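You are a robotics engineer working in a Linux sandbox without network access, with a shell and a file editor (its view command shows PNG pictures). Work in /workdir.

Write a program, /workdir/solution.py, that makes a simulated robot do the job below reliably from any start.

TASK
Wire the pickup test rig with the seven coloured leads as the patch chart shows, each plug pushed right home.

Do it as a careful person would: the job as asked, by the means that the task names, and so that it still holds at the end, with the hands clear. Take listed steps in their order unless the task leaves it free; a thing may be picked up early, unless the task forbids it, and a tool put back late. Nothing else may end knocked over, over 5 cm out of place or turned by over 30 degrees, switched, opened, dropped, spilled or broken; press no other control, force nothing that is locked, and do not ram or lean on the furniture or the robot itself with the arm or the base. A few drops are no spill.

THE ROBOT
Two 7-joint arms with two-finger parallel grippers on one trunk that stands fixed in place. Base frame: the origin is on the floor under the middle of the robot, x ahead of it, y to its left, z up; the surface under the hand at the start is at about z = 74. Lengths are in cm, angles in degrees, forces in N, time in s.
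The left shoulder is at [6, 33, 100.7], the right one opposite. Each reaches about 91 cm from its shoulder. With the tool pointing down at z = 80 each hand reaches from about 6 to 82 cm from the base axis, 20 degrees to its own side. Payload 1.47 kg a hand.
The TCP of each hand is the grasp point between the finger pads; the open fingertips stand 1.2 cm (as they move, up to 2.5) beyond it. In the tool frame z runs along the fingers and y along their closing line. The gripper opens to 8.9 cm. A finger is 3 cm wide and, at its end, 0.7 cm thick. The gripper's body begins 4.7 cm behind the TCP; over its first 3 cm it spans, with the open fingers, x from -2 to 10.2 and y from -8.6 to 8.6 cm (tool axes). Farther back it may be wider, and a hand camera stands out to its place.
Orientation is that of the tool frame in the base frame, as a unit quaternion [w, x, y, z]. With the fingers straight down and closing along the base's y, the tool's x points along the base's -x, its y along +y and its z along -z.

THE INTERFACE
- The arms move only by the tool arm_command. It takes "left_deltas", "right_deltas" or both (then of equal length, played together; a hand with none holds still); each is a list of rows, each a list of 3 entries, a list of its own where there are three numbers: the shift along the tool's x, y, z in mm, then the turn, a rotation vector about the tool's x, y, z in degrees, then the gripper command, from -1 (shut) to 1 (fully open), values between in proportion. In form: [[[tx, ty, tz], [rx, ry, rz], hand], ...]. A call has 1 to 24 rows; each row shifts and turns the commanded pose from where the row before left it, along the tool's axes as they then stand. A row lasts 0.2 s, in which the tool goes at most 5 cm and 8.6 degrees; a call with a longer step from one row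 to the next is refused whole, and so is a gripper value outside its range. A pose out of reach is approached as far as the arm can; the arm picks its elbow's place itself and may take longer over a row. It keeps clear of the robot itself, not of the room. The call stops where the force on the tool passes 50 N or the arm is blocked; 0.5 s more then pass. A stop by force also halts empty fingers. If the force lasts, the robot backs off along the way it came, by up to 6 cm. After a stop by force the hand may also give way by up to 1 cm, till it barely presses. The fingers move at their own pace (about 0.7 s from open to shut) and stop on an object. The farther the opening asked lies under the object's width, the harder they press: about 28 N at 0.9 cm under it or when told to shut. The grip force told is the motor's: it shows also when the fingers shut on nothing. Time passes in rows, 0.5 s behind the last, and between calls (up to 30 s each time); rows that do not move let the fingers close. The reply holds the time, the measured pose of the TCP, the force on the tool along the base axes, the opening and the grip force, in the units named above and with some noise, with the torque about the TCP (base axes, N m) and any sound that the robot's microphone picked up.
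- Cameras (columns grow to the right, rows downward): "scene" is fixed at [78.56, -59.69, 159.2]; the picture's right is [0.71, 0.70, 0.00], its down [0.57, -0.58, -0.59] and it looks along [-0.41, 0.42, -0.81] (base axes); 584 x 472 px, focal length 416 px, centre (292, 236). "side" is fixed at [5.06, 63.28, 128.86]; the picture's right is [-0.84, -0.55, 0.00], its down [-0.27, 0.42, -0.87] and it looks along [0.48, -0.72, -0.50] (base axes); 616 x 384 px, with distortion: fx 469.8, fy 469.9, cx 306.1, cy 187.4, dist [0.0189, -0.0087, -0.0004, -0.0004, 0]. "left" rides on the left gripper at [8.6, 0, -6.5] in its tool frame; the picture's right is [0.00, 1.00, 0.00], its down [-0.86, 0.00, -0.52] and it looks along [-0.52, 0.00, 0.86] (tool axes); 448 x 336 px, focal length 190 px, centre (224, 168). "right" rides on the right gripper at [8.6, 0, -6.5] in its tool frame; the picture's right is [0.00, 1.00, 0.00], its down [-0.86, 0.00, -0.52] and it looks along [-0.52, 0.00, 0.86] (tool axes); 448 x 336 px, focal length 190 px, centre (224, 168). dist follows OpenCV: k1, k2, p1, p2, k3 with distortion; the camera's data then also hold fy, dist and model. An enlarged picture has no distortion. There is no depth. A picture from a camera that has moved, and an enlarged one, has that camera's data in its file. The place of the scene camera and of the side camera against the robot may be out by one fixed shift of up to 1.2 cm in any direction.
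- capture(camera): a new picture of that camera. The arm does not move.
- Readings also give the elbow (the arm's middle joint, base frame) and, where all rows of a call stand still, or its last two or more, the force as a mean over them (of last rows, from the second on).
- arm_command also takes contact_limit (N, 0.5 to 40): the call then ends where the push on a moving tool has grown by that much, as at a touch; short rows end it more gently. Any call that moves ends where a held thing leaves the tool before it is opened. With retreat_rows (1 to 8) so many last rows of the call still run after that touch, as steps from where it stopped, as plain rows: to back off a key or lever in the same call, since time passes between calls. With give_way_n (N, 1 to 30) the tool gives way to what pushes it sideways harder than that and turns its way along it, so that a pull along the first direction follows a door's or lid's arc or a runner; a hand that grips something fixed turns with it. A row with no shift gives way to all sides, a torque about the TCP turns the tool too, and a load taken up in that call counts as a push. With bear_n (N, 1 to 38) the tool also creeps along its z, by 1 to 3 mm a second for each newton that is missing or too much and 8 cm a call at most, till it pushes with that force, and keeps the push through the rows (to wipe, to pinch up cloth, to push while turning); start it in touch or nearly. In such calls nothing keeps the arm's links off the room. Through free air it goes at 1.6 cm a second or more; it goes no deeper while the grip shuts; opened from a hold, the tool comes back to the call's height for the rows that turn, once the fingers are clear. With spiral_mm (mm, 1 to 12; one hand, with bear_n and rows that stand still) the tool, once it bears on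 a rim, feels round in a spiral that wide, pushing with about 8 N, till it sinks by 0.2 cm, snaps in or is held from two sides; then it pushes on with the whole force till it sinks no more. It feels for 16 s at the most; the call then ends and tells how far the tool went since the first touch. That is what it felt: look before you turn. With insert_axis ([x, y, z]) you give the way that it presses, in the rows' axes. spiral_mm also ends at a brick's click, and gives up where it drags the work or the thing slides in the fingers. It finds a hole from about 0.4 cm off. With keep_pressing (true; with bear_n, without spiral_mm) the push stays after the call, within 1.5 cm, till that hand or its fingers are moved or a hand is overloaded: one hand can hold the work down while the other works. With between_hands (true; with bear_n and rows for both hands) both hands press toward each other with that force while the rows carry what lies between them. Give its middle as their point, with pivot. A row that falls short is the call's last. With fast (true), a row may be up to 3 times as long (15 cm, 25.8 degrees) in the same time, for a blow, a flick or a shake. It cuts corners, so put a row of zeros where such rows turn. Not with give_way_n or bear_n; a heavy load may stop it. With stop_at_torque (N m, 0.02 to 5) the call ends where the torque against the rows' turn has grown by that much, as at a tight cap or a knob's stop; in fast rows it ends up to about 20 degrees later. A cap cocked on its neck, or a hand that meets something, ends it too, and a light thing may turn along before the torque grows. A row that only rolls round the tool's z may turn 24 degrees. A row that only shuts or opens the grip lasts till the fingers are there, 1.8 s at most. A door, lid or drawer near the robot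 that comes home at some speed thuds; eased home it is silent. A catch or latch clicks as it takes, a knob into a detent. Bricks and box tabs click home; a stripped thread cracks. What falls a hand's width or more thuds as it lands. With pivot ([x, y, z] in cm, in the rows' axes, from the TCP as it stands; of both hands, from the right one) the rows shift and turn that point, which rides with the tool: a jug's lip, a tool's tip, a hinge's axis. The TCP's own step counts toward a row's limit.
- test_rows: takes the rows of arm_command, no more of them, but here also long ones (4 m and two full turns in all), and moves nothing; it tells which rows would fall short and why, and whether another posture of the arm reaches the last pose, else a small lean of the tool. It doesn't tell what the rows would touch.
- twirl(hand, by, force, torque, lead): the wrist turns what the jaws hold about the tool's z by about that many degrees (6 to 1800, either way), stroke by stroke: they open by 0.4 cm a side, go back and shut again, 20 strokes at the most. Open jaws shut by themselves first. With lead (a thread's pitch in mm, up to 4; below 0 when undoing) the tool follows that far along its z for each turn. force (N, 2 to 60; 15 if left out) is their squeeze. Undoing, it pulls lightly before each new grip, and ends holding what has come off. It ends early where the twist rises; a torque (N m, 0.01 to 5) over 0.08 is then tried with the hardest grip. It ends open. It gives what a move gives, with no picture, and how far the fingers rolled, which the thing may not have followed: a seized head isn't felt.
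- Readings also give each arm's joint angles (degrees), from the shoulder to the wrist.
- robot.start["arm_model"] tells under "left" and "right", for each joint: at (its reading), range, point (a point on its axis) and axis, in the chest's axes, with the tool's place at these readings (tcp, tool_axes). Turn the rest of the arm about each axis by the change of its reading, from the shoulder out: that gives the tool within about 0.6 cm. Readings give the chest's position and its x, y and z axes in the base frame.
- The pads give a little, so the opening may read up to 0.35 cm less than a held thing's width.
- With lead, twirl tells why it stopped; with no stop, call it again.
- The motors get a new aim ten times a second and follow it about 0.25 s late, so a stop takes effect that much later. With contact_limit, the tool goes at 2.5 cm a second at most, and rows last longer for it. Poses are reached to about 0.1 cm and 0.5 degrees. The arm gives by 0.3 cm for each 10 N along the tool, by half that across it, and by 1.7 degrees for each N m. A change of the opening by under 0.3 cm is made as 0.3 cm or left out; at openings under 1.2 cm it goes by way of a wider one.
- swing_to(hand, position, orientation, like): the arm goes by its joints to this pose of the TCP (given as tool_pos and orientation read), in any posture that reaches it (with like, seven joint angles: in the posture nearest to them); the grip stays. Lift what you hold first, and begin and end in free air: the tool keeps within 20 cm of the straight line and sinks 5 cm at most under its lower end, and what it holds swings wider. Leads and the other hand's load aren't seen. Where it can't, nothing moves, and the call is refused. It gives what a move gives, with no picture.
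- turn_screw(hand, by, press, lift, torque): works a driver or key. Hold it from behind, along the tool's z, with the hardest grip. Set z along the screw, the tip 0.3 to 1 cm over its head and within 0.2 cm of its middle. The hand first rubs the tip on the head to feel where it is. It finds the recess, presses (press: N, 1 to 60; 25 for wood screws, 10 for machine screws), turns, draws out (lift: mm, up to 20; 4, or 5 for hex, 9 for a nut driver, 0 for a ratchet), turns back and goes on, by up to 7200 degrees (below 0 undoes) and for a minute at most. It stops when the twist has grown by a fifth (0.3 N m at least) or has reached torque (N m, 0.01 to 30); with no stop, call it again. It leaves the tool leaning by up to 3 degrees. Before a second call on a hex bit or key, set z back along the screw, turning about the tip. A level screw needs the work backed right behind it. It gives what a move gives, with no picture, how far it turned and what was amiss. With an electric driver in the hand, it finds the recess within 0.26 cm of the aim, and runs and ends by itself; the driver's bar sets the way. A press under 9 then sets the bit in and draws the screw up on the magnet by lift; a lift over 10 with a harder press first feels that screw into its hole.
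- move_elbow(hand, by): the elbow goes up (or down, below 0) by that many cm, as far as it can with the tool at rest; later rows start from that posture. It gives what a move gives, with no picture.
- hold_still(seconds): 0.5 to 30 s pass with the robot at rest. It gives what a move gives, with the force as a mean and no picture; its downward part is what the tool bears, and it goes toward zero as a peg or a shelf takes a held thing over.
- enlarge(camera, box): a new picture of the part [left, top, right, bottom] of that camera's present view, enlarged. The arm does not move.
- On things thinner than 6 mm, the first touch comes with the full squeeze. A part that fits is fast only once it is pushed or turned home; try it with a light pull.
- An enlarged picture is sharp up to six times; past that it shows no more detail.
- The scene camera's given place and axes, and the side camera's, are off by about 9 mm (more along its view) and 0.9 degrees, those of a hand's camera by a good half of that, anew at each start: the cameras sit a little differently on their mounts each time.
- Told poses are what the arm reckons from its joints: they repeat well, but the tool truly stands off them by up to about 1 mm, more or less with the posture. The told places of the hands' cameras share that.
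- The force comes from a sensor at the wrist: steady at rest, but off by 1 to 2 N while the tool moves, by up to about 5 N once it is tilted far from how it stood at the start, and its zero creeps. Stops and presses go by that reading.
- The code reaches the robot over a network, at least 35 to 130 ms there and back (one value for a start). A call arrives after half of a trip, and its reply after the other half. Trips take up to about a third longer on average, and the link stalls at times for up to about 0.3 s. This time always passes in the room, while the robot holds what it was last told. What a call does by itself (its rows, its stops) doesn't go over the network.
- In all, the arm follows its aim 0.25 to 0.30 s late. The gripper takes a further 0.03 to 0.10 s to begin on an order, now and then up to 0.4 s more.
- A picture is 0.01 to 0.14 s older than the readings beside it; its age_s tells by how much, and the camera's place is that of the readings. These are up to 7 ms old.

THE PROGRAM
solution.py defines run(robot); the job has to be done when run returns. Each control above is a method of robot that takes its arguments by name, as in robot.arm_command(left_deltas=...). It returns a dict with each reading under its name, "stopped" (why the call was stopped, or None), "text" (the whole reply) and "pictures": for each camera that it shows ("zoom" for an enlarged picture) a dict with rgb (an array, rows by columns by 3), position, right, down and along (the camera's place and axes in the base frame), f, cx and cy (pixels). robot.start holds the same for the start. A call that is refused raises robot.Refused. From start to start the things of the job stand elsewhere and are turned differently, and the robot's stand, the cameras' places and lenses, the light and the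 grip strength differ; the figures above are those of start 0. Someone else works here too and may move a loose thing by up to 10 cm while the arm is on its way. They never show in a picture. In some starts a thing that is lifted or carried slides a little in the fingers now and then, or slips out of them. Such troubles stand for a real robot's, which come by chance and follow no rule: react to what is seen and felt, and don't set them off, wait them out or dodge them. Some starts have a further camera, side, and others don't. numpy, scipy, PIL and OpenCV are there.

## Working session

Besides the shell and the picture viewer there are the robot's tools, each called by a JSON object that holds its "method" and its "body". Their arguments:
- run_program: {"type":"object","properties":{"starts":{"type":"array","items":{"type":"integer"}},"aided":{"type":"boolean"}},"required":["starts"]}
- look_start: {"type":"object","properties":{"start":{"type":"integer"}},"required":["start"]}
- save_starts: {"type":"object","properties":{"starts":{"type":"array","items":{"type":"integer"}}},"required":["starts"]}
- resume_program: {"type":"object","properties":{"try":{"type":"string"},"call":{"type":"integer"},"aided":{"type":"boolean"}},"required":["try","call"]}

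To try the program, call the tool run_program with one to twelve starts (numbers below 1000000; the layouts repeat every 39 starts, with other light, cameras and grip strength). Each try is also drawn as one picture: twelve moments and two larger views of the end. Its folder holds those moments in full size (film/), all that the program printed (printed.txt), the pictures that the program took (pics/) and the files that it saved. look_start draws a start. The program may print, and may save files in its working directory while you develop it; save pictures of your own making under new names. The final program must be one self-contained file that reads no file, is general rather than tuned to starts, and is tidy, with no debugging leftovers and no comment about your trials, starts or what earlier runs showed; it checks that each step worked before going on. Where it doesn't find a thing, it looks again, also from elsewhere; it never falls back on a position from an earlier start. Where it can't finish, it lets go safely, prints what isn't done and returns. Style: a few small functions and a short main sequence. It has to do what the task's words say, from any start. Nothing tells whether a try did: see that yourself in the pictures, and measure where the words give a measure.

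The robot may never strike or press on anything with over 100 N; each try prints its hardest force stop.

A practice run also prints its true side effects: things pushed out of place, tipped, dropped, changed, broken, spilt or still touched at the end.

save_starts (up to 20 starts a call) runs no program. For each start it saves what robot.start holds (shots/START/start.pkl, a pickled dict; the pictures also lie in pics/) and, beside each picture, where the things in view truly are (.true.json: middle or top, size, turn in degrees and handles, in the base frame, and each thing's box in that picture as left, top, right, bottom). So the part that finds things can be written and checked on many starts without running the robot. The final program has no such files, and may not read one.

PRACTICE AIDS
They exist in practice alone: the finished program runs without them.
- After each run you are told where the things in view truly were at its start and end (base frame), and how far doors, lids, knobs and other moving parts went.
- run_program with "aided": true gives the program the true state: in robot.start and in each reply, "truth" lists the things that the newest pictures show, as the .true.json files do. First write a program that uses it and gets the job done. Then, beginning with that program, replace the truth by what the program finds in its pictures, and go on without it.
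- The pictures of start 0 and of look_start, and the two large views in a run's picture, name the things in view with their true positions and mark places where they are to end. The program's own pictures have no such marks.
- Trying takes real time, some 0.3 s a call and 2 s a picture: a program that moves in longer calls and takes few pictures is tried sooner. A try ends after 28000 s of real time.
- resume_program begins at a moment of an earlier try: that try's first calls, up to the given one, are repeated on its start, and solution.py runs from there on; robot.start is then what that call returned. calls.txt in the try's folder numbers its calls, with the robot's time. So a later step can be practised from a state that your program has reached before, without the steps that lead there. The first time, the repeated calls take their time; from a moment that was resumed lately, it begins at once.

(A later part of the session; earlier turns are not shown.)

View /workdir/w/m.png

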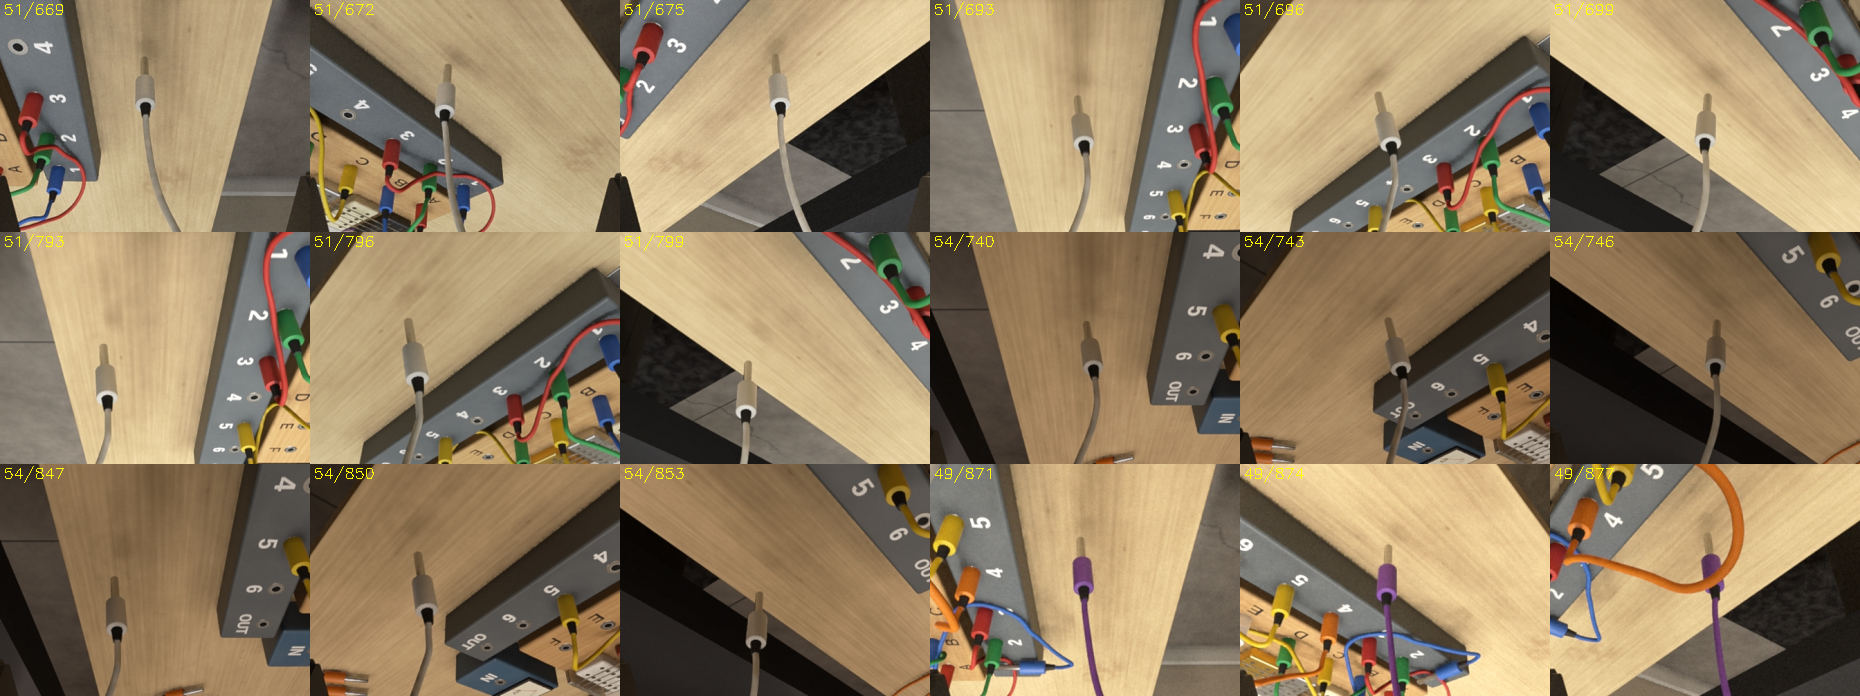

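```bash
cd /workdir; wc -l src/*; cat src/a_core.py src/b_rig.py
```

```text
  254 src/a_core.py
  107 src/b_rig.py
   47 src/c_chart.py
  135 src/c_plugs.py
  104 src/d_hold.py
  144 src/e_take.py
   99 src/e_work.py
  223 src/f_plug.py
   55 src/y_debug.py
   30 src/z_collect.py
   61 src/z_main.py
   22 src/z_t1.py
   18 src/z_t2.py
   42 src/z_t3.py
   24 src/z_t4.py
   36 src/z_t5.py
 1401 total
"""Wire the pickup test rig as its patch chart shows.

Lengths are in cm and angles in degrees, in the robot's base frame unless said otherwise.
"""
from collections import namedtuple
from itertools import islice, product

import cv2
import numpy as np
from scipy import ndimage
from scipy.optimize import least_squares, linear_sum_assignment
from scipy.spatial.transform import Rotation

UP = np.array([0.0, 0.0, 1.0])
LENS = np.array([8.6, 0.0, -6.5])                   # a hand camera in its tool frame
LENS_AXES = np.array([[0, 1, 0], [-0.8556, 0, -0.5176], [-0.5176, 0, 0.8556]]).T
FULL_OPENING = 8.87
SHOULDER, PARKED = (6, 33, 100.7), (38, 51, 111)    # for the left arm; the right one's are opposite
WORK_HEIGHT = 74.0
CRUISE = 94                                         # the fingertips clear the cords from here up


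class Setback(Exception):
    """A step did not work; the caller looks again and tries anew."""


# ---------------------------------------------------------------- geometry

def unit(v):
    v = np.asarray(v, float)
    return v / np.linalg.norm(v, axis=-1, keepdims=True)


def heading(angle):
    return np.array([np.cos(np.radians(angle)), np.sin(np.radians(angle)), 0.0])


def bearing(v):
    return np.degrees(np.arctan2(v[1], v[0]))


def turn(axis, angle):
    return Rotation.from_rotvec(np.asarray(axis, float) * np.radians(angle)).as_matrix()


def frame(z, x):
    """The axes with this z whose x lies nearest to the given x."""
    z = unit(z)
    x = unit(x - z * np.dot(x, z))
    return np.stack([x, np.cross(z, x), z], 1)


def wrapped(angle):
    return (angle + 180) % 360 - 180


def tilt_between(a, b):
    """The axis and angle of the shortest turn from one direction to another."""
    normal = np.cross(a, b)
    return normal / (np.linalg.norm(normal) + 1e-12), np.degrees(np.arctan2(np.linalg.norm(normal), a @ b))


def facing(axes):
    """The bearing of a tool's x, were its fingers set straight down."""
    return bearing(turn(*tilt_between(axes[:, 2], -UP)) @ axes[:, 0])


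def roll_between(r0, r1):
    """The turn about the tool's z that is left once that axis has tilted the short way."""
    return bearing(((turn(*tilt_between(r0[:, 2], r1[:, 2])) @ r0).T @ r1)[:, 0])


def waypoints(start, goal, extra_roll=0, count=None):
    """Poses from start to goal: the tool's z tilts the short way while it rolls about it."""
    (p0, r0), (p1, r1) = start, goal
    (normal, tilt), roll = tilt_between(r0[:, 2], r1[:, 2]), roll_between(r0, r1) + extra_roll
    n = count or int(np.hypot(tilt, roll) / 65) + 1
    return [(p0 + (p1 - p0) * s, turn(normal, tilt * s) @ r0 @ turn(UP, roll * s)) for s in np.arange(1, n + 1) / n]


def shifted(pose, shift):
    return pose[0] + shift, pose[1]


# ---------------------------------------------------------------- pictures

class View:
    """A picture with its camera, corrected for how that camera sits on its mount."""

    def __init__(self, picture, mount, tint=None):
        self.picture, self.rgb, self.f, self.tint = picture, picture["rgb"], picture["f"], tint
        axes = np.stack([picture["right"], picture["down"], picture["along"]], 1)
        self.position = picture["position"] + axes @ mount[:3]
        self.axes = axes @ turn(mount[3:], 1)
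        self.centre = np.array([picture["cx"], picture["cy"]]) - 0.5

    def project(self, points):
        d = (points - self.position) @ self.axes
        return d[..., :2] / np.maximum(d[..., 2:], 1e-3) * self.f + self.centre

    def rays(self, pixels):
        d = (pixels - self.centre) / self.f
        return unit(np.concatenate([d, np.ones_like(d[..., :1])], -1) @ self.axes.T)

    def sample(self, image, points):
        """The image's values at a two-dimensional array of points; 0 outside the picture."""
        return cv2.remap(image, self.project(points).astype(np.float32), None, cv2.INTER_LINEAR)


def grid(centre, half, cell):
    """A level lattice of points about centre."""
    xs, ys = (np.arange(-n, n + 1) * cell for n in np.round(np.broadcast_to(half, 2) / cell))
    return centre + np.stack(np.broadcast_arrays(xs[:, None], ys[None, :], 0.0), -1)


def peaks(score, spacing, least):
    top = (score == ndimage.maximum_filter(score, spacing)) & (score > least)
    return sorted(map(tuple, np.argwhere(top)), key=lambda at: -score[at])


# ---------------------------------------------------------------- hands

class Hand:
    def __init__(self, robot, name):
        self.robot, self.name, self.reading = robot, name, robot.start
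        self.side, self.other = 1 if name == "left" else -1, None
        self.shoulder = np.multiply(SHOULDER, [1, self.side, 1])
        self.mount, self.tint = np.zeros(6), None
        self.command, self.sounds = 1.0, ""
        self.held, self.deep = None, False          # the plug in the tool frame; whether it was taken deep
        self.misses = [np.array([-0.13, 0, 0])]     # where sockets were felt, from where they were seen

    def read(self, what):
        return np.array(self.reading[f"{self.name}_{what}"], float)

    @property
    def pose(self):
        return self.read("tool_pos"), Rotation.from_quat(np.roll(self.read("orientation"), -1)).as_matrix()

    def rows(self, goals, roll=0, step=None):
        """Rows through the goals, cut to this step if given; roll is added on the way to the second goal."""
        poses, rows = [self.pose], []
        for i, goal in enumerate(goals):
            poses += waypoints(poses[-1], goal, roll * (i == 1))
        for (p0, r0), (p1, r1) in zip(poses, poses[1:]):
            spin = Rotation.from_matrix(r0.T @ r1).as_rotvec(degrees=True)
            n = int(max(np.linalg.norm(p1 - p0) / step, np.linalg.norm(spin) / min(8, 3 * step))) + 1 if step else 1
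            rows += [[((p1 - p0) @ r0 @ turn(spin, k / n) * 10 / n).tolist(), (spin / n).tolist(), self.command]
                     for k in range(n)]
        return rows

    def play(self, rows, others_rows=(), **options):
        """Run the rows; return why the arm stopped early, if it did."""
        for i in range(0, len(rows), 24):
            deltas = {hand.name + "_deltas": r[i:i + 24] for hand, r in ((self, rows), (self.other, others_rows)) if r}
            self.reading = self.other.reading = self.robot.arm_command(**deltas, **options)
            self.sounds += str(self.reading.get("heard") or "")
            if self.reading["stopped"]:
                return self.reading["stopped"]
        return None

    def rest(self, rows):
        return [[[0, 0, 0], [0, 0, 0], self.command]] * rows

    def reaches(self, goals, roll=0):
        try:
            reply = self.robot.test_rows(**{self.name + "_deltas": self.rows(goals, roll)})
        except self.robot.Refused:
            return False
        return "fall short" not in reply["text"]

    def follow(self, goals, roll=0, step=4.0):
        """Go through the poses in free air."""
        stopped = self.play(self.rows(goals, roll, step) + self.rest(2))
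        for _ in range(2):
            position, axes = self.pose
            if not stopped and np.linalg.norm(position - goals[-1][0]) < 0.15 and np.trace(axes.T @ goals[-1][1]) > 2.9997:
                return
            if stopped or np.linalg.norm(position - goals[-1][0]) > 1.3: LOG('   off', (position - goals[-1][0]), np.degrees(Rotation.from_matrix(axes.T @ goals[-1][1]).magnitude()).round(1), stopped, self.read('joint angles'))
            if stopped or np.linalg.norm(position - goals[-1][0]) > 3.5:
                break
            stopped = self.play(self.rows(goals[-1:], step=1) + self.rest(2))
        if stopped or np.linalg.norm(self.pose[0] - goals[-1][0]) > 0.5:
            raise Setback(f"the {self.name} hand did not get there: {stopped or 'out of reach'}")

    def feel(self, goal, force, step=0.2):
        """Creep to a pose; return whether something stopped the hand."""
        return bool(self.play(self.rows([goal], step=step), contact_limit=force))

    def route(self, goal, then=()):
        """(poses, roll) over everything to goal, with the wrist least wound; or None."""
        position, axes = self.pose
        lifted = [shifted(pose, UP * max(0, CRUISE - pose[0][2])) for pose in (self.pose, goal)]
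        swing = bearing(goal[0] - self.shoulder) - bearing(position - self.shoulder)
        wound = self.side * self.read("joint angles")[6] - roll_between(axes, goal[1]) - swing
        for roll in sorted((0, 360, -360), key=lambda roll: abs(wound - roll)):
            if abs(wound - roll) < 205 and self.reaches([*lifted, goal, *then], roll):
                return [*lifted, goal], roll
        return None

    def hovering(self, place, azimuth):
        """The tool at a place with its x toward azimuth: fingers down, or outward where the place is far."""
        out = (place - self.shoulder) * [1, 1, 0]
        lean = np.clip(2.5 * (np.linalg.norm(out) - 58), 0, 35)
        return place, turn(unit(np.cross(out, UP)), lean) @ frame(-UP, heading(azimuth))

    def rise(self, height):
        self.play(self.rows([shifted(self.pose, UP * max(0, height - self.pose[0][2]))], step=3))

    def park(self):
        """Rise, and go to the side in an easy posture."""
        self.rise(PARKED[2] - 3)
        self.reading = self.robot.swing_to(hand=self.name, position=[PARKED[0], PARKED[1] * self.side, PARKED[2]],
                                           orientation=[0, 1, 0, 0], like=[-30, -20, 0, 114, 0, 87, -30])

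    def open_to(self, gap):
        self.command, self.deep = 2 * gap / FULL_OPENING - 1, False
        self.play(self.rest(1))

    @property
    def loaded(self):
        return self.command == -1 and self.read("finger_gap") > 0.15

    @property
    def plug(self):
        position, axes = self.pose
        return Plug(position + axes @ self.held.centre, axes @ self.held.axis)

    def look(self, point, zoom):
        """An enlarged view about a point."""
        p, r = self.pose
        d = (point - p - r @ LENS) @ r @ LENS_AXES
        middle = np.array([224.0, 168.0])
        half = middle / zoom
        at = np.clip(middle + 190 * d[:2] / d[2], half, 2 * middle - half)
        reply = self.robot.enlarge(camera=self.name, box=np.r_[at - half, at + half].tolist())
        return View(reply["pictures"]["zoom"], self.mount, self.tint)

    def look_from(self, point, distance, slant, zoom, azimuths=(0, 45, -45, 90, -90)):
        """A view down at a point, or None if the camera cannot get there."""
        for azimuth in azimuths:
            route = self.route(camera_pose(point, distance, azimuth, slant))
            if route:
                self.follow(*route)
                return self.look(point, zoom)
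        return None


def camera_pose(target, distance, azimuth=0, slant=(0, 0)):
    """The tool pose whose camera looks down at target; the picture's top is toward azimuth."""
    along = unit([slant[0], slant[1], -1])
    down = frame(along, -heading(azimuth))[:, 0]
    axes = np.stack([np.cross(down, along), down, along], 1) @ LENS_AXES.T
    return target - along * distance - axes @ LENS, Rotation.from_matrix(axes).as_matrix()


# ---------------------------------------------------------------- the rig

# Sockets in the rig's frame: the selector's row, then the pickups' row and the meter.
PITCH, ROW_GAP, RIG_HEIGHT = 5.0, 6.2, 3.83
SOCKETS = {name: (0.0, -PITCH * i, 0.0) for i, name in enumerate(["1", "2", "3", "4", "5", "6", "OUT"])}
SOCKETS.update({name: (ROW_GAP, -PITCH * i, 0.0) for i, name in enumerate("ABCDEF")})
SOCKETS["IN"] = (ROW_GAP, -34.7, 0.0)
SOCKET_PLAN = np.array(list(SOCKETS.values()))
# Its parts as (near, far, right, left, top): selector, board, pickups, meter.
BLOCKS = [(-3.6, 1.7, -32.4, 2.3, 0), (2.9, 16.7, -28.4, 3.3, 0), (9.7, 16.7, -28.4, 3.6, 1.8),
          (2.2, 12.4, -38.0, -31.2, 0)]


class Rig:
    def __init__(self, x, y, z, yaw):
        self.origin, self.yaw, self.axes = np.array([x, y, z]), yaw, turn(UP, yaw)
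        self.table = z - RIG_HEIGHT
        self.seated = {}                            # socket: colour of the plug in it

    def at(self, local):
        return self.origin + np.asarray(local, float) @ self.axes.T

    def local(self, points):
        return (points - self.origin) @ self.axes

    def socket(self, name):
        return self.at(SOCKETS[name])

    def clearance(self, points):
        """How far each point is from the rig and the plugs in it."""
        plugs = [(x - 0.6, x + 0.6, y - 0.6, y + 0.6, 3.6) for x, y, _ in map(SOCKETS.get, self.seated)]
        x, y, z = np.moveaxis(self.local(points), -1, 0)
        return np.min([np.max([near - x, x - far, right - y, y - left, z - top], 0)
                       for near, far, right, left, top in BLOCKS + plugs], 0)


def ring_scores(view, points, cell):
    """How much darker each point is than a socket's ring about it: all round, and on average."""
    image = view.sample(view.rgb[..., 2].astype(np.float32), points)
    n = int(0.7 / cell)
    dx, dy = np.mgrid[-n:n + 1, -n:n + 1] * cell
    radius, angle = np.hypot(dx, dy), np.arctan2(dy, dx)
    ring = (radius > 0.42) & (radius < 0.62)
    masks = [radius < 0.22] + [ring & (np.cos(angle - k * np.pi / 4) > 0.9) for k in range(8)]
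    hole, *sectors = [cv2.filter2D(image, -1, (m / m.sum()).astype(np.float32)) for m in masks]
    mean = np.mean(sectors, 0)
    return (np.min(sectors, 0) - hole) / (mean + 10), mean - hole


def spot_rig(view, top):
    """The rig whose sockets best match the rings in a wide view, or None."""
    cell = 0.1
    points = grid(np.r_[view.position[:2] + [8, 0], top], (30, 45), cell)
    score = ndimage.maximum_filter(np.clip(ring_scores(view, points, cell)[0], 0, 0.3), 7)[::2, ::2]
    points, best = points[::2, ::2], (0, None)
    for yaw in np.arange(-15, 15.1, 1):
        offsets = np.round((SOCKET_PLAN @ turn(UP, yaw).T)[:, :2] / (2 * cell)).astype(int)
        total = cv2.blur(sum(np.roll(score, -o, (0, 1)) for o in offsets) / len(offsets), (3, 3))
        at = np.unravel_index(total.argmax(), total.shape)
        if total[at] > best[0]:
            best = (total[at], Rig(*points[at], yaw))
    return best[1] if best[0] > 0.12 else None


def find_ring(view, expected, reach):
    """The middle of the socket that shows within reach of where it is expected, or None."""
    cell = 0.04
    points = grid(expected, reach + 0.8, cell)
    pixels = view.project(points[[0, 0, -1, -1], [0, -1, 0, -1]])
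    score, contrast = (s[20:-20, 20:-20] for s in ring_scores(view, points, cell))
    a, b = np.unravel_index(score.argmax(), score.shape)
    if score[a, b] < 0.2 or pixels.min() < 0 or np.any(pixels > view.rgb.shape[1::-1]):
        return None
    near = np.hypot(*(np.indices(score.shape) - np.reshape([a, b], (2, 1, 1)))) * cell < 0.25
    weight = np.maximum(contrast - 0.7 * contrast[a, b], 0) * near
    return np.tensordot(weight, points[20:-20, 20:-20], 2) / weight.sum()


def socket_pixels(view, rig, reach):
    """(index, pixel) of each socket that shows and keeps its place among the others."""
    places = rig.at(SOCKET_PLAN)
    rings = [(i, ring) for i, ring in enumerate(find_ring(view, place, reach) for place in places) if ring is not None]
    usual = np.median([ring - places[i] for i, ring in rings] or [0], 0)
    return [(i, view.project(ring)) for i, ring in rings if np.linalg.norm(ring - places[i] - usual) < 0.5 + reach / 4]


def fit_mount(views, rig):
    """The camera's mounting error and the rig's pose that explain several views of the sockets."""
    x = np.r_[np.zeros(6), rig.origin, rig.yaw]
    for reach in (1.6, 0.4):
        seen = [(v.picture, socket_pixels(View(v.picture, x[:6]), Rig(*x[6:]), reach)) for v in views]
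        seen = [(picture, *map(np.array, zip(*found))) for picture, found in seen if len(found) >= 6]
        if len(seen) < 4:
            raise Setback("too few views of the sockets")

        def misfit(x):
            places = Rig(*x[6:]).at(SOCKET_PLAN)
            errors = [View(picture, x[:6]).project(places[index]) - pixels for picture, index, pixels in seen]
            own = [(e - 0.88 * e.mean(0)).ravel() for e in errors]      # the arm's own error shifts a whole view
            return 4 * np.concatenate(own + [0.7 * x[:6], [4 * (x[8] - WORK_HEIGHT - RIG_HEIGHT)]])

        x = least_squares(misfit, x, loss="soft_l1").x
    if np.median(np.abs(misfit(x))) > 3:
        raise Setback("the views of the sockets disagree")
    return x[:6], Rig(*x[6:])
```

```bash
cd /workdir; cat src/c_plugs.py src/c_chart.py src/d_hold.py
```

```text
# ---------------------------------------------------------------- finding plugs

# A plug along its axis, from the middle of its barrel.
BARREL, RADIUS, TIP, RELIEF = 1.3, 0.69, 4.3, -2.3
# Each lead's colour over the bench's: logarithms of the ratios in red, green and blue.
SHADES = {"red": (-0.01, -0.65, -0.49), "blue": (-0.85, -0.41, 0.26), "yellow": (0.15, 0.15, -0.8),
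          "green": (-0.77, -0.05, -0.23), "white": (0.16, 0.29, 0.51), "orange": (0.17, -0.16, -0.5),
          "purple": (-0.33, -0.59, 0.24)}
Plug = namedtuple("Plug", "centre axis")


def ramp(x, low, high):
    return np.clip((x - low) / (high - low), 0, 1)


def split_light(logs):
    light = np.mean(logs, -1, keepdims=True)
    return logs - light, light


def log_image(rgb):
    return np.log(cv2.GaussianBlur(rgb.astype(np.float32), (0, 0), 0.7) + 8)


def over_bench(rgb, tint):
    """A picture's hue and lightness against the bench's, whose hue is about tint."""
    hue, light = split_light(log_image(rgb))
    for _ in range(2):
        bench = np.linalg.norm(hue - tint, axis=2) < 0.08
        if bench.mean() > 0.03:
            tint = np.median(hue[bench], 0)
    light = light[..., 0]
    usual = np.percentile(light[bench] if bench.mean() > 0.03 else light, 60)
    weight = (bench & (np.abs(light - usual) < 0.35)).astype(np.float32)
    level = ((cv2.blur(light * weight, (61, 61)) + 0.05 * usual) / (cv2.blur(weight, (61, 61)) + 0.05))
    return hue - tint, light - level


def likeness(hue, light, colour, bounce):
    """From 0 to 1, how much each pixel has this colour when that much of its light comes off the bench."""
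    own, white = (split_light(np.array(SHADES[name]))[0] for name in (colour, "white"))
    wanted = own - bounce * white * (colour != "white")
    along = hue @ wanted / (wanted @ wanted)
    across = np.linalg.norm(hue - along[..., None] * wanted, axis=2) / np.linalg.norm(wanted)
    pure = ramp(across / np.maximum(along, 0.6), 0.5, 0.27)
    if colour == "white":                           # told from grey by its lightness
        return pure * ramp(along, 0.14, 0.34) * ramp(light - 0.65 * along, -0.95, -0.7)
    grey = max(white @ wanted / (wanted @ wanted), 0)
    return pure * ramp(along, 0.2 + 0.8 * grey, 0.7 + 0.3 * grey) * ramp(light, -2.2, -1.85)


def plug_maps(view, colour, standing=False):
    """Per pixel: is it the barrel's colour, is it black, is it anything but bench."""
    hue, light = over_bench(view.rgb, view.tint)
    barrel = np.max([likeness(hue, light, colour, bounce) for bounce in ((0, 1) if standing else (0,))], 0)
    black = ramp(light, -0.3, -0.8) * (1 - barrel)
    thing = ramp(np.linalg.norm(hue, axis=2) + 0.3 * np.abs(light), 0.08, 0.2)
    return np.dstack([barrel, black, thing]).astype(np.float32)


ALONG, ACROSS = np.mgrid[-3.1:5:0.14, -1.12:1.13:0.14]


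def plug_misfit(view, maps, plug):
    """What a view shows about a plug less what it should: barrel, cord, strain relief and pin."""
    ray = unit(plug.centre - view.position)
    side = np.cross(plug.axis, ray)
    sine = max(np.linalg.norm(side), 0.2)
    seen = view.sample(maps, plug.centre + ALONG[..., None] * plug.axis + ACROSS[..., None] * side / sine)
    cap = np.sqrt(np.maximum(RADIUS ** 2 - ACROSS ** 2, 0)) * (plug.axis @ ray) / sine
    ends = np.where(ALONG * cap < 0, np.where(np.abs(ACROSS) > 0.35, np.abs(cap), 0), np.abs(cap))

    def inside(distance):
        return ramp(distance, -0.15, 0.15)

    barrel = inside(RADIUS - np.abs(ACROSS)) * inside(BARREL + ends - np.abs(ALONG))
    relief = inside(0.3 - np.abs(ACROSS)) * inside(-BARREL - ends - 0.1 - ALONG) * inside(ALONG - RELIEF - 0.1)
    pin = inside(0.32 - np.abs(ACROSS)) * inside(TIP - ALONG)
    near_pin = (ALONG > BARREL + ends + 0.2) & (np.abs(ACROSS) < 0.7)
    cord = (ALONG < RELIEF - 0.3) & (np.abs(ACROSS) < 0.2)
    telling = (np.abs(ALONG) < 2.3) * (1 - 0.7 * near_pin * pin) + 0.7 * (cord | (ALONG >= 2.3) & (pin == 0) & near_pin)
    return ((seen[..., 0] - barrel - cord) * telling, (seen[..., 1] - 1) * relief * 1.4,
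            (seen[..., 2] - pin) * near_pin * 0.5 * (1 - abs(plug.axis[2])))   # an upright pin mirrors the bench


def plug_cost(sights, plug):
    return np.mean([sum(np.sum(m ** 2) for m in plug_misfit(*sight, plug)) for sight in sights]) / 183


def fit_plug(sights, guess, slides, swings):
    """The pose that best explains the views, shifted from guess along slides and with its axis bent along swings."""
    def posed(x):
        bend = x[len(slides):] @ swings / 3
        return Plug(guess.centre + x[:len(slides)] @ slides + bend * BARREL / 2, unit(guess.axis + bend))

    def misfit(x):
        return np.concatenate([m.ravel() for sight in sights for m in plug_misfit(*sight, posed(x))] + [x])

    x = np.zeros(len(slides) + len(swings))
    for _ in range(12):
        jac = np.stack([(misfit(x + d) - misfit(x - d)) / 0.1 for d in 0.05 * np.eye(len(x))], 1)
        change = np.linalg.lstsq(jac, -misfit(x), rcond=None)[0]
        x += min((change * k for k in (0.5, 1, 2, 4)), key=lambda c: np.sum(misfit(x + c) ** 2))
        if np.abs(change).max() < 0.005:
            break
    return posed(x)


def find_plugs(views, colour, centre, half, heights, hanging=False):
    """The plugs of a colour that the views agree on, the best match first."""
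    sights = [(view, plug_maps(view, colour, hanging)) for view in views]
    layers, scores = np.stack([grid(np.r_[centre[:2], z], half, 0.25) for z in heights]), []
    for view, maps in sights:
        size = 0.35 * view.f / np.linalg.norm(view.position - centre)
        blob = cv2.GaussianBlur(maps[..., 0], (0, 0), size) - cv2.GaussianBlur(maps[..., 0], (0, 0), 4 * size)
        scores.append([view.sample(blob, layer) for layer in layers])
    rises = (-1.7, -4) if hanging else (0, -0.6, -1.7)
    axes = [unit(heading(a) + UP * rise) for rise in rises for a in range(0, 360, 20)] + [-UP]
    found = []
    for at in peaks(np.mean(scores, 0), 9, 0.28)[:8]:
        guess = min((Plug(layers[at], axis) for axis in axes), key=lambda p: plug_cost(sights, p))
        if plug_cost(sights, guess) < 0.8:
            swings = frame(guess.axis, np.array([0.1, 0.2, 1]))[:, :2].T
            found.append(fit_plug(sights, guess, np.eye(3), swings))
            if not hanging:
                found.append(fit_plug(sights, Plug(found[-1].centre, -found[-1].axis), np.eye(3), swings))
    found, plugs = sorted(((plug_cost(sights, plug), plug) for plug in found), key=lambda f: f[0]), []
    for cost, plug in found:
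        if cost < min(0.28, found[0][0] + 0.1) and all(np.linalg.norm(plug.centre - other.centre) > 1.2 for other in plugs):
            plugs.append(plug)
            LOG('   found', colour, round(cost, 2), plug.centre, plug.axis)
    if hanging and found and not plugs: LOG('   best only', round(found[0][0], 2))
    return plugs


# ---------------------------------------------------------------- the chart

# On the sheet, from the middle of its foot: the dot of each socket, and the panels as (left, right, low, high, shade).
DOTS = {name: (4.53 * i - 17, height) for names, height in ((list("123456") + ["OUT"], 8), ("ABCDEF", 19))
        for i, name in enumerate(names)} | {"IN": (16.85, 8)}
PANELS = [(-19.4, 8.3, 17.9, 26, (-0.13, -0.32, -0.67)), (-19.5, 12.8, 3.5, 9.7, (-0.38, -0.31, -0.25)),
          (14.1, 19.7, 3.2, 14.7, (-0.78, -0.52, -0.33))]


def spot_dots(view, rig):
    """The likeliest places of the dots on the sheet that leans behind the rig."""
    u, v = np.mgrid[-20.5:20.5:0.25, 2:27:0.25]
    template = sum(((u > left) & (u < right) & (v > low) & (v < high))[..., None] * np.float32(shade)
                   for left, right, low, high, shade in PANELS)
    image = log_image(view.rgb)
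    image -= np.median(image, (0, 1))
    plane, found = np.moveaxis(np.mgrid[-38:38:0.25, 1:28:0.25], 0, -1), []
    for x, yaw in product(np.arange(17, 36, 0.5), np.arange(-20, 21, 2)):
        foot, axes = rig.at([x, -17, -RIG_HEIGHT]), np.array([[0, -1, 0], [0.5, 0, 0.866]]) @ turn(UP, rig.yaw + yaw).T
        scores = cv2.matchTemplate(view.sample(image, foot + plane @ axes), template, cv2.TM_CCOEFF_NORMED)
        _, score, _, at = cv2.minMaxLoc(scores)
        found.append((score, foot + (plane[at[::-1]] - [u.min(), v.min()] + list(DOTS.values())) @ axes))
    return [dots for score, dots in sorted(found, key=lambda f: -f[0])[:30] if score > 0.35]


def chart_wiring(view, rig):
    """(colour, selector's socket, other socket) for each lead, or None if the view leaves doubt."""
    image, shades, names = log_image(view.rgb), np.array(list(SHADES.values())), list(DOTS)
    for dots in spot_dots(view, rig):
        seen = view.sample(image, dots[None])[0]
        misses = np.linalg.norm((seen - seen.mean(0))[:, None] - (shades - shades.mean(0)), axis=2).reshape(2, 7, 7)
        near, far = (list(linear_sum_assignment(row)[1]) for row in misses)
        if max(misses[0, range(7), near].max(), misses[1, range(7), far].max()) < 0.45:
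            LOG('   chart', rig.local(dots[3]), misses[0, range(7), near].max().round(2), misses[1, range(7), far].max().round(2))
            return [(list(SHADES)[colour], names[near.index(colour)], names[7 + i]) for i, colour in enumerate(far)]
    return None


def read_chart(hand, rig):
    for x, y, distance, slant in [(26, -17, 42, 0.6), (20, -17, 40, 0.5), (32, -17, 46, 0.7), (26, -25, 42, 0.8), (26, -9, 42, 0.8)]:
        view = hand.look_from(rig.at([x, y, 2]), distance, (slant, 0), 1.4, (0, 20, -20))
        wiring = view and chart_wiring(view, rig)
        if wiring:
            return wiring
    raise Setback("the chart cannot be read")


# ---------------------------------------------------------------- holds

GAP, SKIN = 2.7, 0.4                                # the opening before a grasp; the fingertips' rounding
FIRM = Plug(np.array([1.05, 0, 1.95]), np.array([0.6428, 0, 0.766]))      # the hold that can push a plug home
LANE = -9.5                                         # the free strip before the selector, in the rig's frame
Grasp = namedtuple("Grasp", "cost plug held pose")


def gripper_outline():
    """Points SKIN inside the gripper and its camera, in the tool frame."""
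    zs, thick, wide = np.array([(-22, 4.2, 4.6), (-14, 4, 4.8), (-9, 3.2, 5), (-4.7, 2.3, 6.1), (-2, 0, GAP / 2 + 1.7),
                                (1.2, 0, GAP / 2 + 1.1), (2.1, 0, GAP / 2 + 0.3)]).T
    points = [(x, y, z) for x, z in [(8, -6.4), (10, -7.5), (11.6, -9.5), (9, -12), (-6.6, -9.4), (-6.6, -14)]
              for y in (-1.6, 0, 1.6)]
    for z, i, j in product(np.r_[-22:-8:2, -7.7:1.5:1, 2.1], (-1, 0, 1), (-1, 1)):
        points.append((i * 1.15, j * np.interp(z, zs, wide), z))
        if z < -4:
            points.append((i * np.interp(z, zs, thick), j * 3, z))
    return np.array(points)


OUTLINE = gripper_outline()


def hold(angle, depth):
    """Where a plug lies in the tool frame when the fingertips meet its barrel at this angle and depth."""
    axis = np.array([np.sin(np.radians(angle)), 0, np.cos(np.radians(angle))])
    return Plug(2.1 * UP + 0.15 * axis - (1.15 * abs(axis[2]) - depth) * frame(axis, -UP)[:, 0], axis)


def holding(held, plug, back):
    """The tool pose that puts the held plug at this place, with the gripper on the side back."""
    axes = frame(plug.axis, back) @ frame(held.axis, -UP).T
    return plug.centre - axes @ held.centre, axes


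def room(rig, pose):
    """How far the gripper at a pose stays off the table and off the rig."""
    points = pose[0] + OUTLINE @ pose[1].T
    return points[:, 2].min() - rig.table - SKIN, rig.clearance(points).min() - SKIN


class Clutter:
    """What else stands or lies on the table about a place."""
    CELL, HALF = 0.25, 24

    def __init__(self, rig, views, centre):
        self.centre = np.r_[centre[:2], rig.table + 0.4]
        points = grid(self.centre, self.HALF, self.CELL)
        maps = [(view, np.dstack([1 - plug_maps(view, "red")[..., 2], np.ones(view.rgb.shape[:2], np.float32)])) for view in views]
        layers = []
        for height in (0, 2.5, 5, 7.5):
            bench, seen = np.moveaxis([view.sample(image, points + height * UP) for view, image in maps], -1, 0)
            layers.append((1 - bench.max(0)) * (seen.sum(0) > 1.5))
        self.covered, disc = layers[0], cv2.getStructuringElement(cv2.MORPH_ELLIPSE, (9, 9))
        open_table = (rig.clearance(points) > 5) & (rig.local(points)[..., 0] > LANE - 3)
        bulky = np.any([ndimage.binary_opening((layer > 0.5) & open_table, disc) for layer in layers], 0)
        bulky[0, 0] = True
        self.distance = (ndimage.distance_transform_edt(~bulky) - ndimage.distance_transform_edt(bulky)) * self.CELL

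    def value(self, plan, points):
        cells = ((points - self.centre)[:, :2] + self.HALF) / self.CELL
        return ndimage.map_coordinates(plan, cells.T, order=1, mode="nearest")

    def cost(self, pose):
        """Grows as the gripper nears bulky things or its fingertips come down on something."""
        points = pose[0] + OUTLINE @ pose[1].T
        height = points[:, 2] - self.centre[2]
        nearest = np.min(self.value(self.distance, points) + 0.4 * np.maximum(height - 13, 0))
        low = height < 1
        return 2 * max(2.5 - nearest, 0) + (3 * self.value(self.covered, points[low]).mean() if low.any() else 0)


def grasps(rig, clutter, plugs, tried):
    """The clear ways to take one of the plugs, the best first; poses that were tried come later."""
    found = []
    for plug, angle, roll in product(plugs, (90, 70, 110, 50, 130), range(-180, 180, 20)):
        back = turn(plug.axis, roll) @ frame(plug.axis, UP + [1e-3, 0, 0])[:, 0]
        for depth in (0.8, 0.5, 0.2):
            held = hold(angle, depth)
            pose = holding(held, plug, back)
            table, boxes = np.minimum(room(rig, pose), room(rig, shifted(pose, -3 * pose[1][:, 2])))
            if table > 0 and boxes > 0.2:
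                cost = (clutter.cost(pose) + (abs(roll) / 60) ** 2 * (1.2 + plug.axis[2]) + 2 * (1 + pose[1][2, 2])
                        + max(1 - boxes, 0) - depth)
                cost += 1.5 * sum(np.linalg.norm(pose[0] - earlier[0]) < 1.5 and pose[1][:, 2] @ earlier[1][:, 2] > 0.92 for earlier in tried)
                found.append(Grasp(cost, plug, held, pose))
                break
    return sorted(found, key=lambda grasp: grasp.cost)


def upright(rig, socket, height):
    """A plug standing over a socket, its tip so high above the rim."""
    return Plug(rig.socket(socket) + UP * (height + TIP), -UP)


def leans(rig, socket, held):
    """The sides to which the gripper can lean over a socket, the best first."""
    wanted = (120, 135, 105, 150) if SOCKETS[socket][0] == 0 else (-90, -75, -105, -60, -120)
    home = upright(rig, socket, BARREL - TIP)
    sides = [rig.axes @ heading(angle) for angle in wanted]
    return [side for side in sides if room(rig, holding(held, home, side))[1] > -0.1]
```

```bash
cd /workdir; cat src/e_work.py src/e_take.py
```

```text
# ---------------------------------------------------------------- the bench

HANG = 33                                           # a level plug so high over the table has the other's tip on it
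LOOKOUTS = [(-5, 14), (12, 16), (-5, -42), (10, -48), (-9, -5), (-9, -25), (8, -5), (8, -25), (3, 30), (3, -62)]


class Bench:
    """The two hands, the rig, and where each lead was last seen."""

    def __init__(self, robot):
        self.hands = self.left, self.right = Hand(robot, "left"), Hand(robot, "right")
        self.left.other, self.right.other = self.right, self.left
        self.rig, self.busy, self.places, self.tried = None, None, {}, []
        self.left.park()
        self.right.park()

    def use(self, hand):
        """Give the bench to this hand, or to none; the hand that had it is parked."""
        if self.busy not in (hand, None):
            self.busy.park()
        self.busy = hand
        return hand

    def hands_for(self, place):
        return (self.left, self.right) if self.rig.local(place)[1] > 3 else (self.right, self.left)


def find_rig(bench):
    hand = bench.use(bench.right)
    for x, y, distance in [(47, -5, 46), (45, -18, 40), (45, 10, 40), (55, -5, 40), (35, -5, 40)]:
        view = hand.look_from(np.array([x, y, WORK_HEIGHT + RIG_HEIGHT]), distance, (0.1, 0), 1.3)
        rig = view and spot_rig(view, WORK_HEIGHT + RIG_HEIGHT)
        if rig:
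            return rig
    raise Setback("the rig is not in sight")


def calibrate(bench, hand, rig):
    """Learn from the sockets how the hand's camera sits and tints; return the rig as this hand sees it."""
    side, middle, hand.mount = bench.use(hand).side, rig.at([3, -17, 0]), np.zeros(6)
    stations = [(32, 0, 0.15, 0), (28, -50, 0, -0.15), (36, 0, 0.4, 0), (28, 35, 0.1, -0.3), (30, -25, 0.05, -0.5),
                (33, 25, 0.45, 0.3), (33, -30, 0.5, -0.4), (34, 15, -0.2, 0), (31, 0, 0.2, 0.45), (34, 0, 0.7, 0)]
    views = (hand.look_from(middle, distance, (x, y * side), 1.6, (azimuth * side, 0)) for distance, azimuth, x, y in stations)
    views = list(islice((view for view in views if view and len(socket_pixels(view, rig, 1.6)) >= 7), 5))
    hand.mount, rig = fit_mount(views, rig)
    strip = grid(rig.at([LANE, -15, -RIG_HEIGHT]), (3, 12), 0.5)
    colours = np.vstack([View(view.picture, hand.mount).sample(view.rgb, strip).reshape(-1, 3) for view in views])
    hand.tint = np.median(split_light(np.log(colours[colours.min(1) > 30] + 8.0))[0], 0)
    return rig


def settled(rig, plug):
    """The plug, laid flat on the table if it nearly is."""
    if plug.centre[2] < rig.table + RADIUS + 0.35 and abs(plug.axis[2]) < 0.22:
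        return Plug(np.r_[plug.centre[:2], rig.table + RADIUS], unit(plug.axis * [1, 1, 0]))
    return plug


def views_of(bench, place, distance, zoom):
    """Views of a place from three sides, none from behind the rig."""
    ahead = max(0.1, (bench.rig.local(place)[0] - 12) / distance)
    slants = [(ahead, -0.45), (ahead, 0.45), (ahead + 0.4, 0), (3 * ahead - 0.6, 0)]
    for hand in bench.hands_for(place):
        bench.use(hand).open_to(FULL_OPENING)
        views = list(islice(filter(None, (hand.look_from(place, distance, slant, zoom) for slant in slants)), 3))
        if len(views) >= 2:
            return views
    return []


def loose_plugs(bench, views, colour, place, half):
    rig = bench.rig
    plugs = find_plugs(views, colour, place, half, rig.table + np.arange(RADIUS, 10, 0.5)) if views else []
    return [settled(rig, plug) for plug in plugs if -17 < rig.local(plug.centre)[0] < 32 and not any(
        np.linalg.norm(plug.centre - upright(rig, socket, HOME).centre) < 1.5 for socket in rig.seated)][:2]


def locate(bench, colour):
    """The loose plugs of a lead and the clutter about them: where it was last seen, or else anywhere."""
    rig = bench.rig
    lookouts = [rig.at([x, y, -RIG_HEIGHT]) for x, y in LOOKOUTS]
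    while True:
        if colour in bench.places:
            place = bench.places.pop(colour)
            views = views_of(bench, place, 33, 2.0)
            plugs = loose_plugs(bench, views, colour, place, 13)
            if plugs:
                bench.places[colour] = np.mean([plug.centre for plug in plugs], 0)
                return plugs, Clutter(rig, views, bench.places[colour])
        if not lookouts:
            raise Setback(f"the {colour} lead is not in sight")
        place = lookouts.pop(0)
        views = views_of(bench, place, 38, 1.7)
        for other in [colour] + [c for c in SHADES if c not in bench.places and c not in rig.seated.values() and c != colour]:
            plugs = loose_plugs(bench, views, other, place, 16)
            if plugs:
                bench.places[other] = np.mean([plug.centre for plug in plugs], 0)


# ---------------------------------------------------------------- taking a lead into both hands

def refit(hand, colour, plug, zoom, slides, swings):
    """The plug as a close look shows it, or None if it isn't there."""
    view = hand.look(plug.centre + plug.axis, zoom)
    sights = [(view, plug_maps(view, colour, plug.axis[2] < -0.7))]
    found = fit_plug(sights, plug, np.array(slides), np.reshape(swings, (-1, 3)))
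    LOG('   refit', round(plug_cost(sights, found), 2), (found.centre - plug.centre) @ frame(plug.axis, hand.pose[1][:, 0]), (found.axis - plug.axis) @ frame(plug.axis, hand.pose[1][:, 0]))
    return found if plug_cost(sights, found) < 0.5 else None


def holds_barrel(hand):
    return hand.loaded and abs(hand.read("finger_gap") - 2 * RADIUS) < 0.25


def ready(hand):
    return hand.deep and holds_barrel(hand)


def grip(hand, colour, held, deep):
    hand.open_to(0)
    hand.held, hand.deep = held, deep
    if not holds_barrel(hand):
        hand.open_to(GAP)
        raise Setback(f"the {hand.name} hand missed the {colour} plug")


def standoff(pose, distance):
    return shifted(pose, -distance * pose[1][:, 2])


def let_go(hand):
    hand.open_to(GAP)
    hand.play(hand.rows([standoff(hand.pose, 5)], step=1))


def in_lane(rig, hand, aside, height):
    """A place over the lane straight before the robot, so far toward the hand's side."""
    return rig.at([LANE, rig.local(rig.origin * [1, 0, 1])[1] + aside * hand.side, height - RIG_HEIGHT])


def presenting(hand, place):
    """The tool pose that holds a plug upright at a place, the gripper leaning to its own side."""
    return holding(FIRM, Plug(place, -UP), heading(90 * hand.side))


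def take(hand, colour, grasp, route):
    """Come down gently over a lying plug, look at it once more, and grasp it."""
    (*way, near), roll = route
    hand.open_to(GAP + 1)
    hand.follow(way, roll)
    if hand.feel(near, 8, step=0.5):
        raise Setback(f"something stands in the way to the {colour} plug")
    hand.follow([near])
    axis, sight = grasp.plug.axis, unit(grasp.plug.centre - hand.pose[0] - hand.pose[1] @ LENS)
    plane = frame(UP if axis[2] == 0 else sight, axis)[:, :2].T
    plug = refit(hand, colour, grasp.plug, 3, plane, plane[1:])
    if not plug:
        raise Setback(f"the {colour} plug has moved")
    hand.open_to(GAP)
    pose = holding(grasp.held, plug, -grasp.pose[1][:, 2])
    if hand.feel(standoff(pose, 1.5), 8, step=0.5):
        raise Setback(f"something stands in the way to the {colour} plug")
    hand.follow([standoff(pose, 1.5)])
    if hand.feel(pose, 4):
        hand.follow([shifted(hand.pose, 0.12 * UP)])
    grip(hand, colour, grasp.held, False)


def pick_up(bench, colour):
    """Lift a lead by one plug and carry it round the rig to the lane."""
    rig = bench.rig
    plugs, clutter = locate(bench, colour)
    bench.use(None)
    for grasp, hand in product(grasps(rig, clutter, plugs, bench.tried)[:12], bench.hands_for(plugs[0].centre)):
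        y = rig.local(grasp.plug.centre)[1]
        corner = rig.at([LANE, max(y, 12) if y > 3 else min(y, -45) if y < -37 else y, HANG + 4 - RIG_HEIGHT])
        places = np.r_[grasp.pose[0][:2], corner[2]], corner
        way = [shifted(grasp.pose, 8 * UP)] + [hand.hovering(place, facing(grasp.pose[1])) for place in places]
        route = hand.route(standoff(grasp.pose, 6), [grasp.pose] + way)
        if route:
            LOG(' pick', hand.name, round(grasp.cost, 1), rig.local(grasp.plug.centre), grasp.plug.axis, grasp.held.axis, grasp.pose[1][:, 2])
            bench.tried.append(grasp.pose)
            take(bench.use(hand), colour, grasp, route)
            hand.follow(way, step=2.5)
            return hand
    raise Setback(f"no hand can take the {colour} lead")


def dangle(rig, holder):
    """Let the lead hang still from this hand alone: its free plug is set on the table and slowly lifted off."""
    other, length = holder.other, HANG - np.interp(holder.held.axis[2], (-1, 0, 1), (-2.5, 0, 4.5))
    high, low = (holder.hovering(in_lane(rig, holder, 3, length + lift), 90 * holder.side) for lift in (2, -2.5))
    if other.loaded:
        other.follow([presenting(other, in_lane(rig, other, 8, 16))], step=2.5)
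    else:
        holder.rise(high[0][2])
    route = holder.route(high)
    if not route:
        raise Setback(f"the {holder.name} hand cannot bring the lead to the lane")
    holder.follow(*route, step=2.5)
    if other.loaded:
        other.follow([presenting(other, in_lane(rig, other, 3, 8))], step=2.5)
    holder.follow([low], step=1)
    other.open_to(FULL_OPENING)
    holder.play(holder.rest(4))
    holder.follow([high], step=0.25)


def catch(rig, hand, colour):
    """Take the hanging plug deep between the fingers."""
    place = in_lane(rig, hand, 2.5, TIP + 2)
    leans = [angle * hand.side for angle in (90, 130, 50)]
    views = [hand.look_from(place, 26, -1.1 * heading(lean), 2.8, (lean,)) for lean in leans]
    plugs = find_plugs([view for view in views if view], colour, place, 7, place[2] + np.arange(-4, 5, 0.5), True)
    for plug, lean in product([plug for plug in plugs if plug.axis[2] < -0.7], (90, 110, 130, 150)):
        back = heading(lean * hand.side)
        pose = holding(FIRM, plug, back)
        way = [shifted(pose, 5 * back), pose]
        if min(room(rig, way[0]) + room(rig, pose)) > 1.2 and hand.reaches(way):
            LOG(' hangs', hand.name, plug.centre - place, plug.axis, lean)
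            hand.open_to(GAP + 1.5)
            hand.follow(way[:1])
            hand.follow(way[1:], step=1)
            position, axes = hand.pose
            grip(hand, colour, Plug((plug.centre - position) @ axes * [1, 0, 1], unit(plug.axis @ axes * [1, 0, 1])), True)
            TRUTH(hand, 'shut', hand.held)
            return
    raise Setback(f"the {colour} plug does not hang free")


def take_both_ends(bench, colour):
    """Get one plug of the lead deep into each hand."""
    for _ in range(4):
        if all(map(ready, bench.hands)):
            return
        holder = max(bench.hands, key=lambda hand: (ready(hand), hand.loaded))
        if not holder.loaded:
            holder = pick_up(bench, colour)
        dangle(bench.rig, holder)
        catch(bench.rig, holder.other, colour)
    raise Setback(f"the {colour} plugs do not stay in the hands")
```

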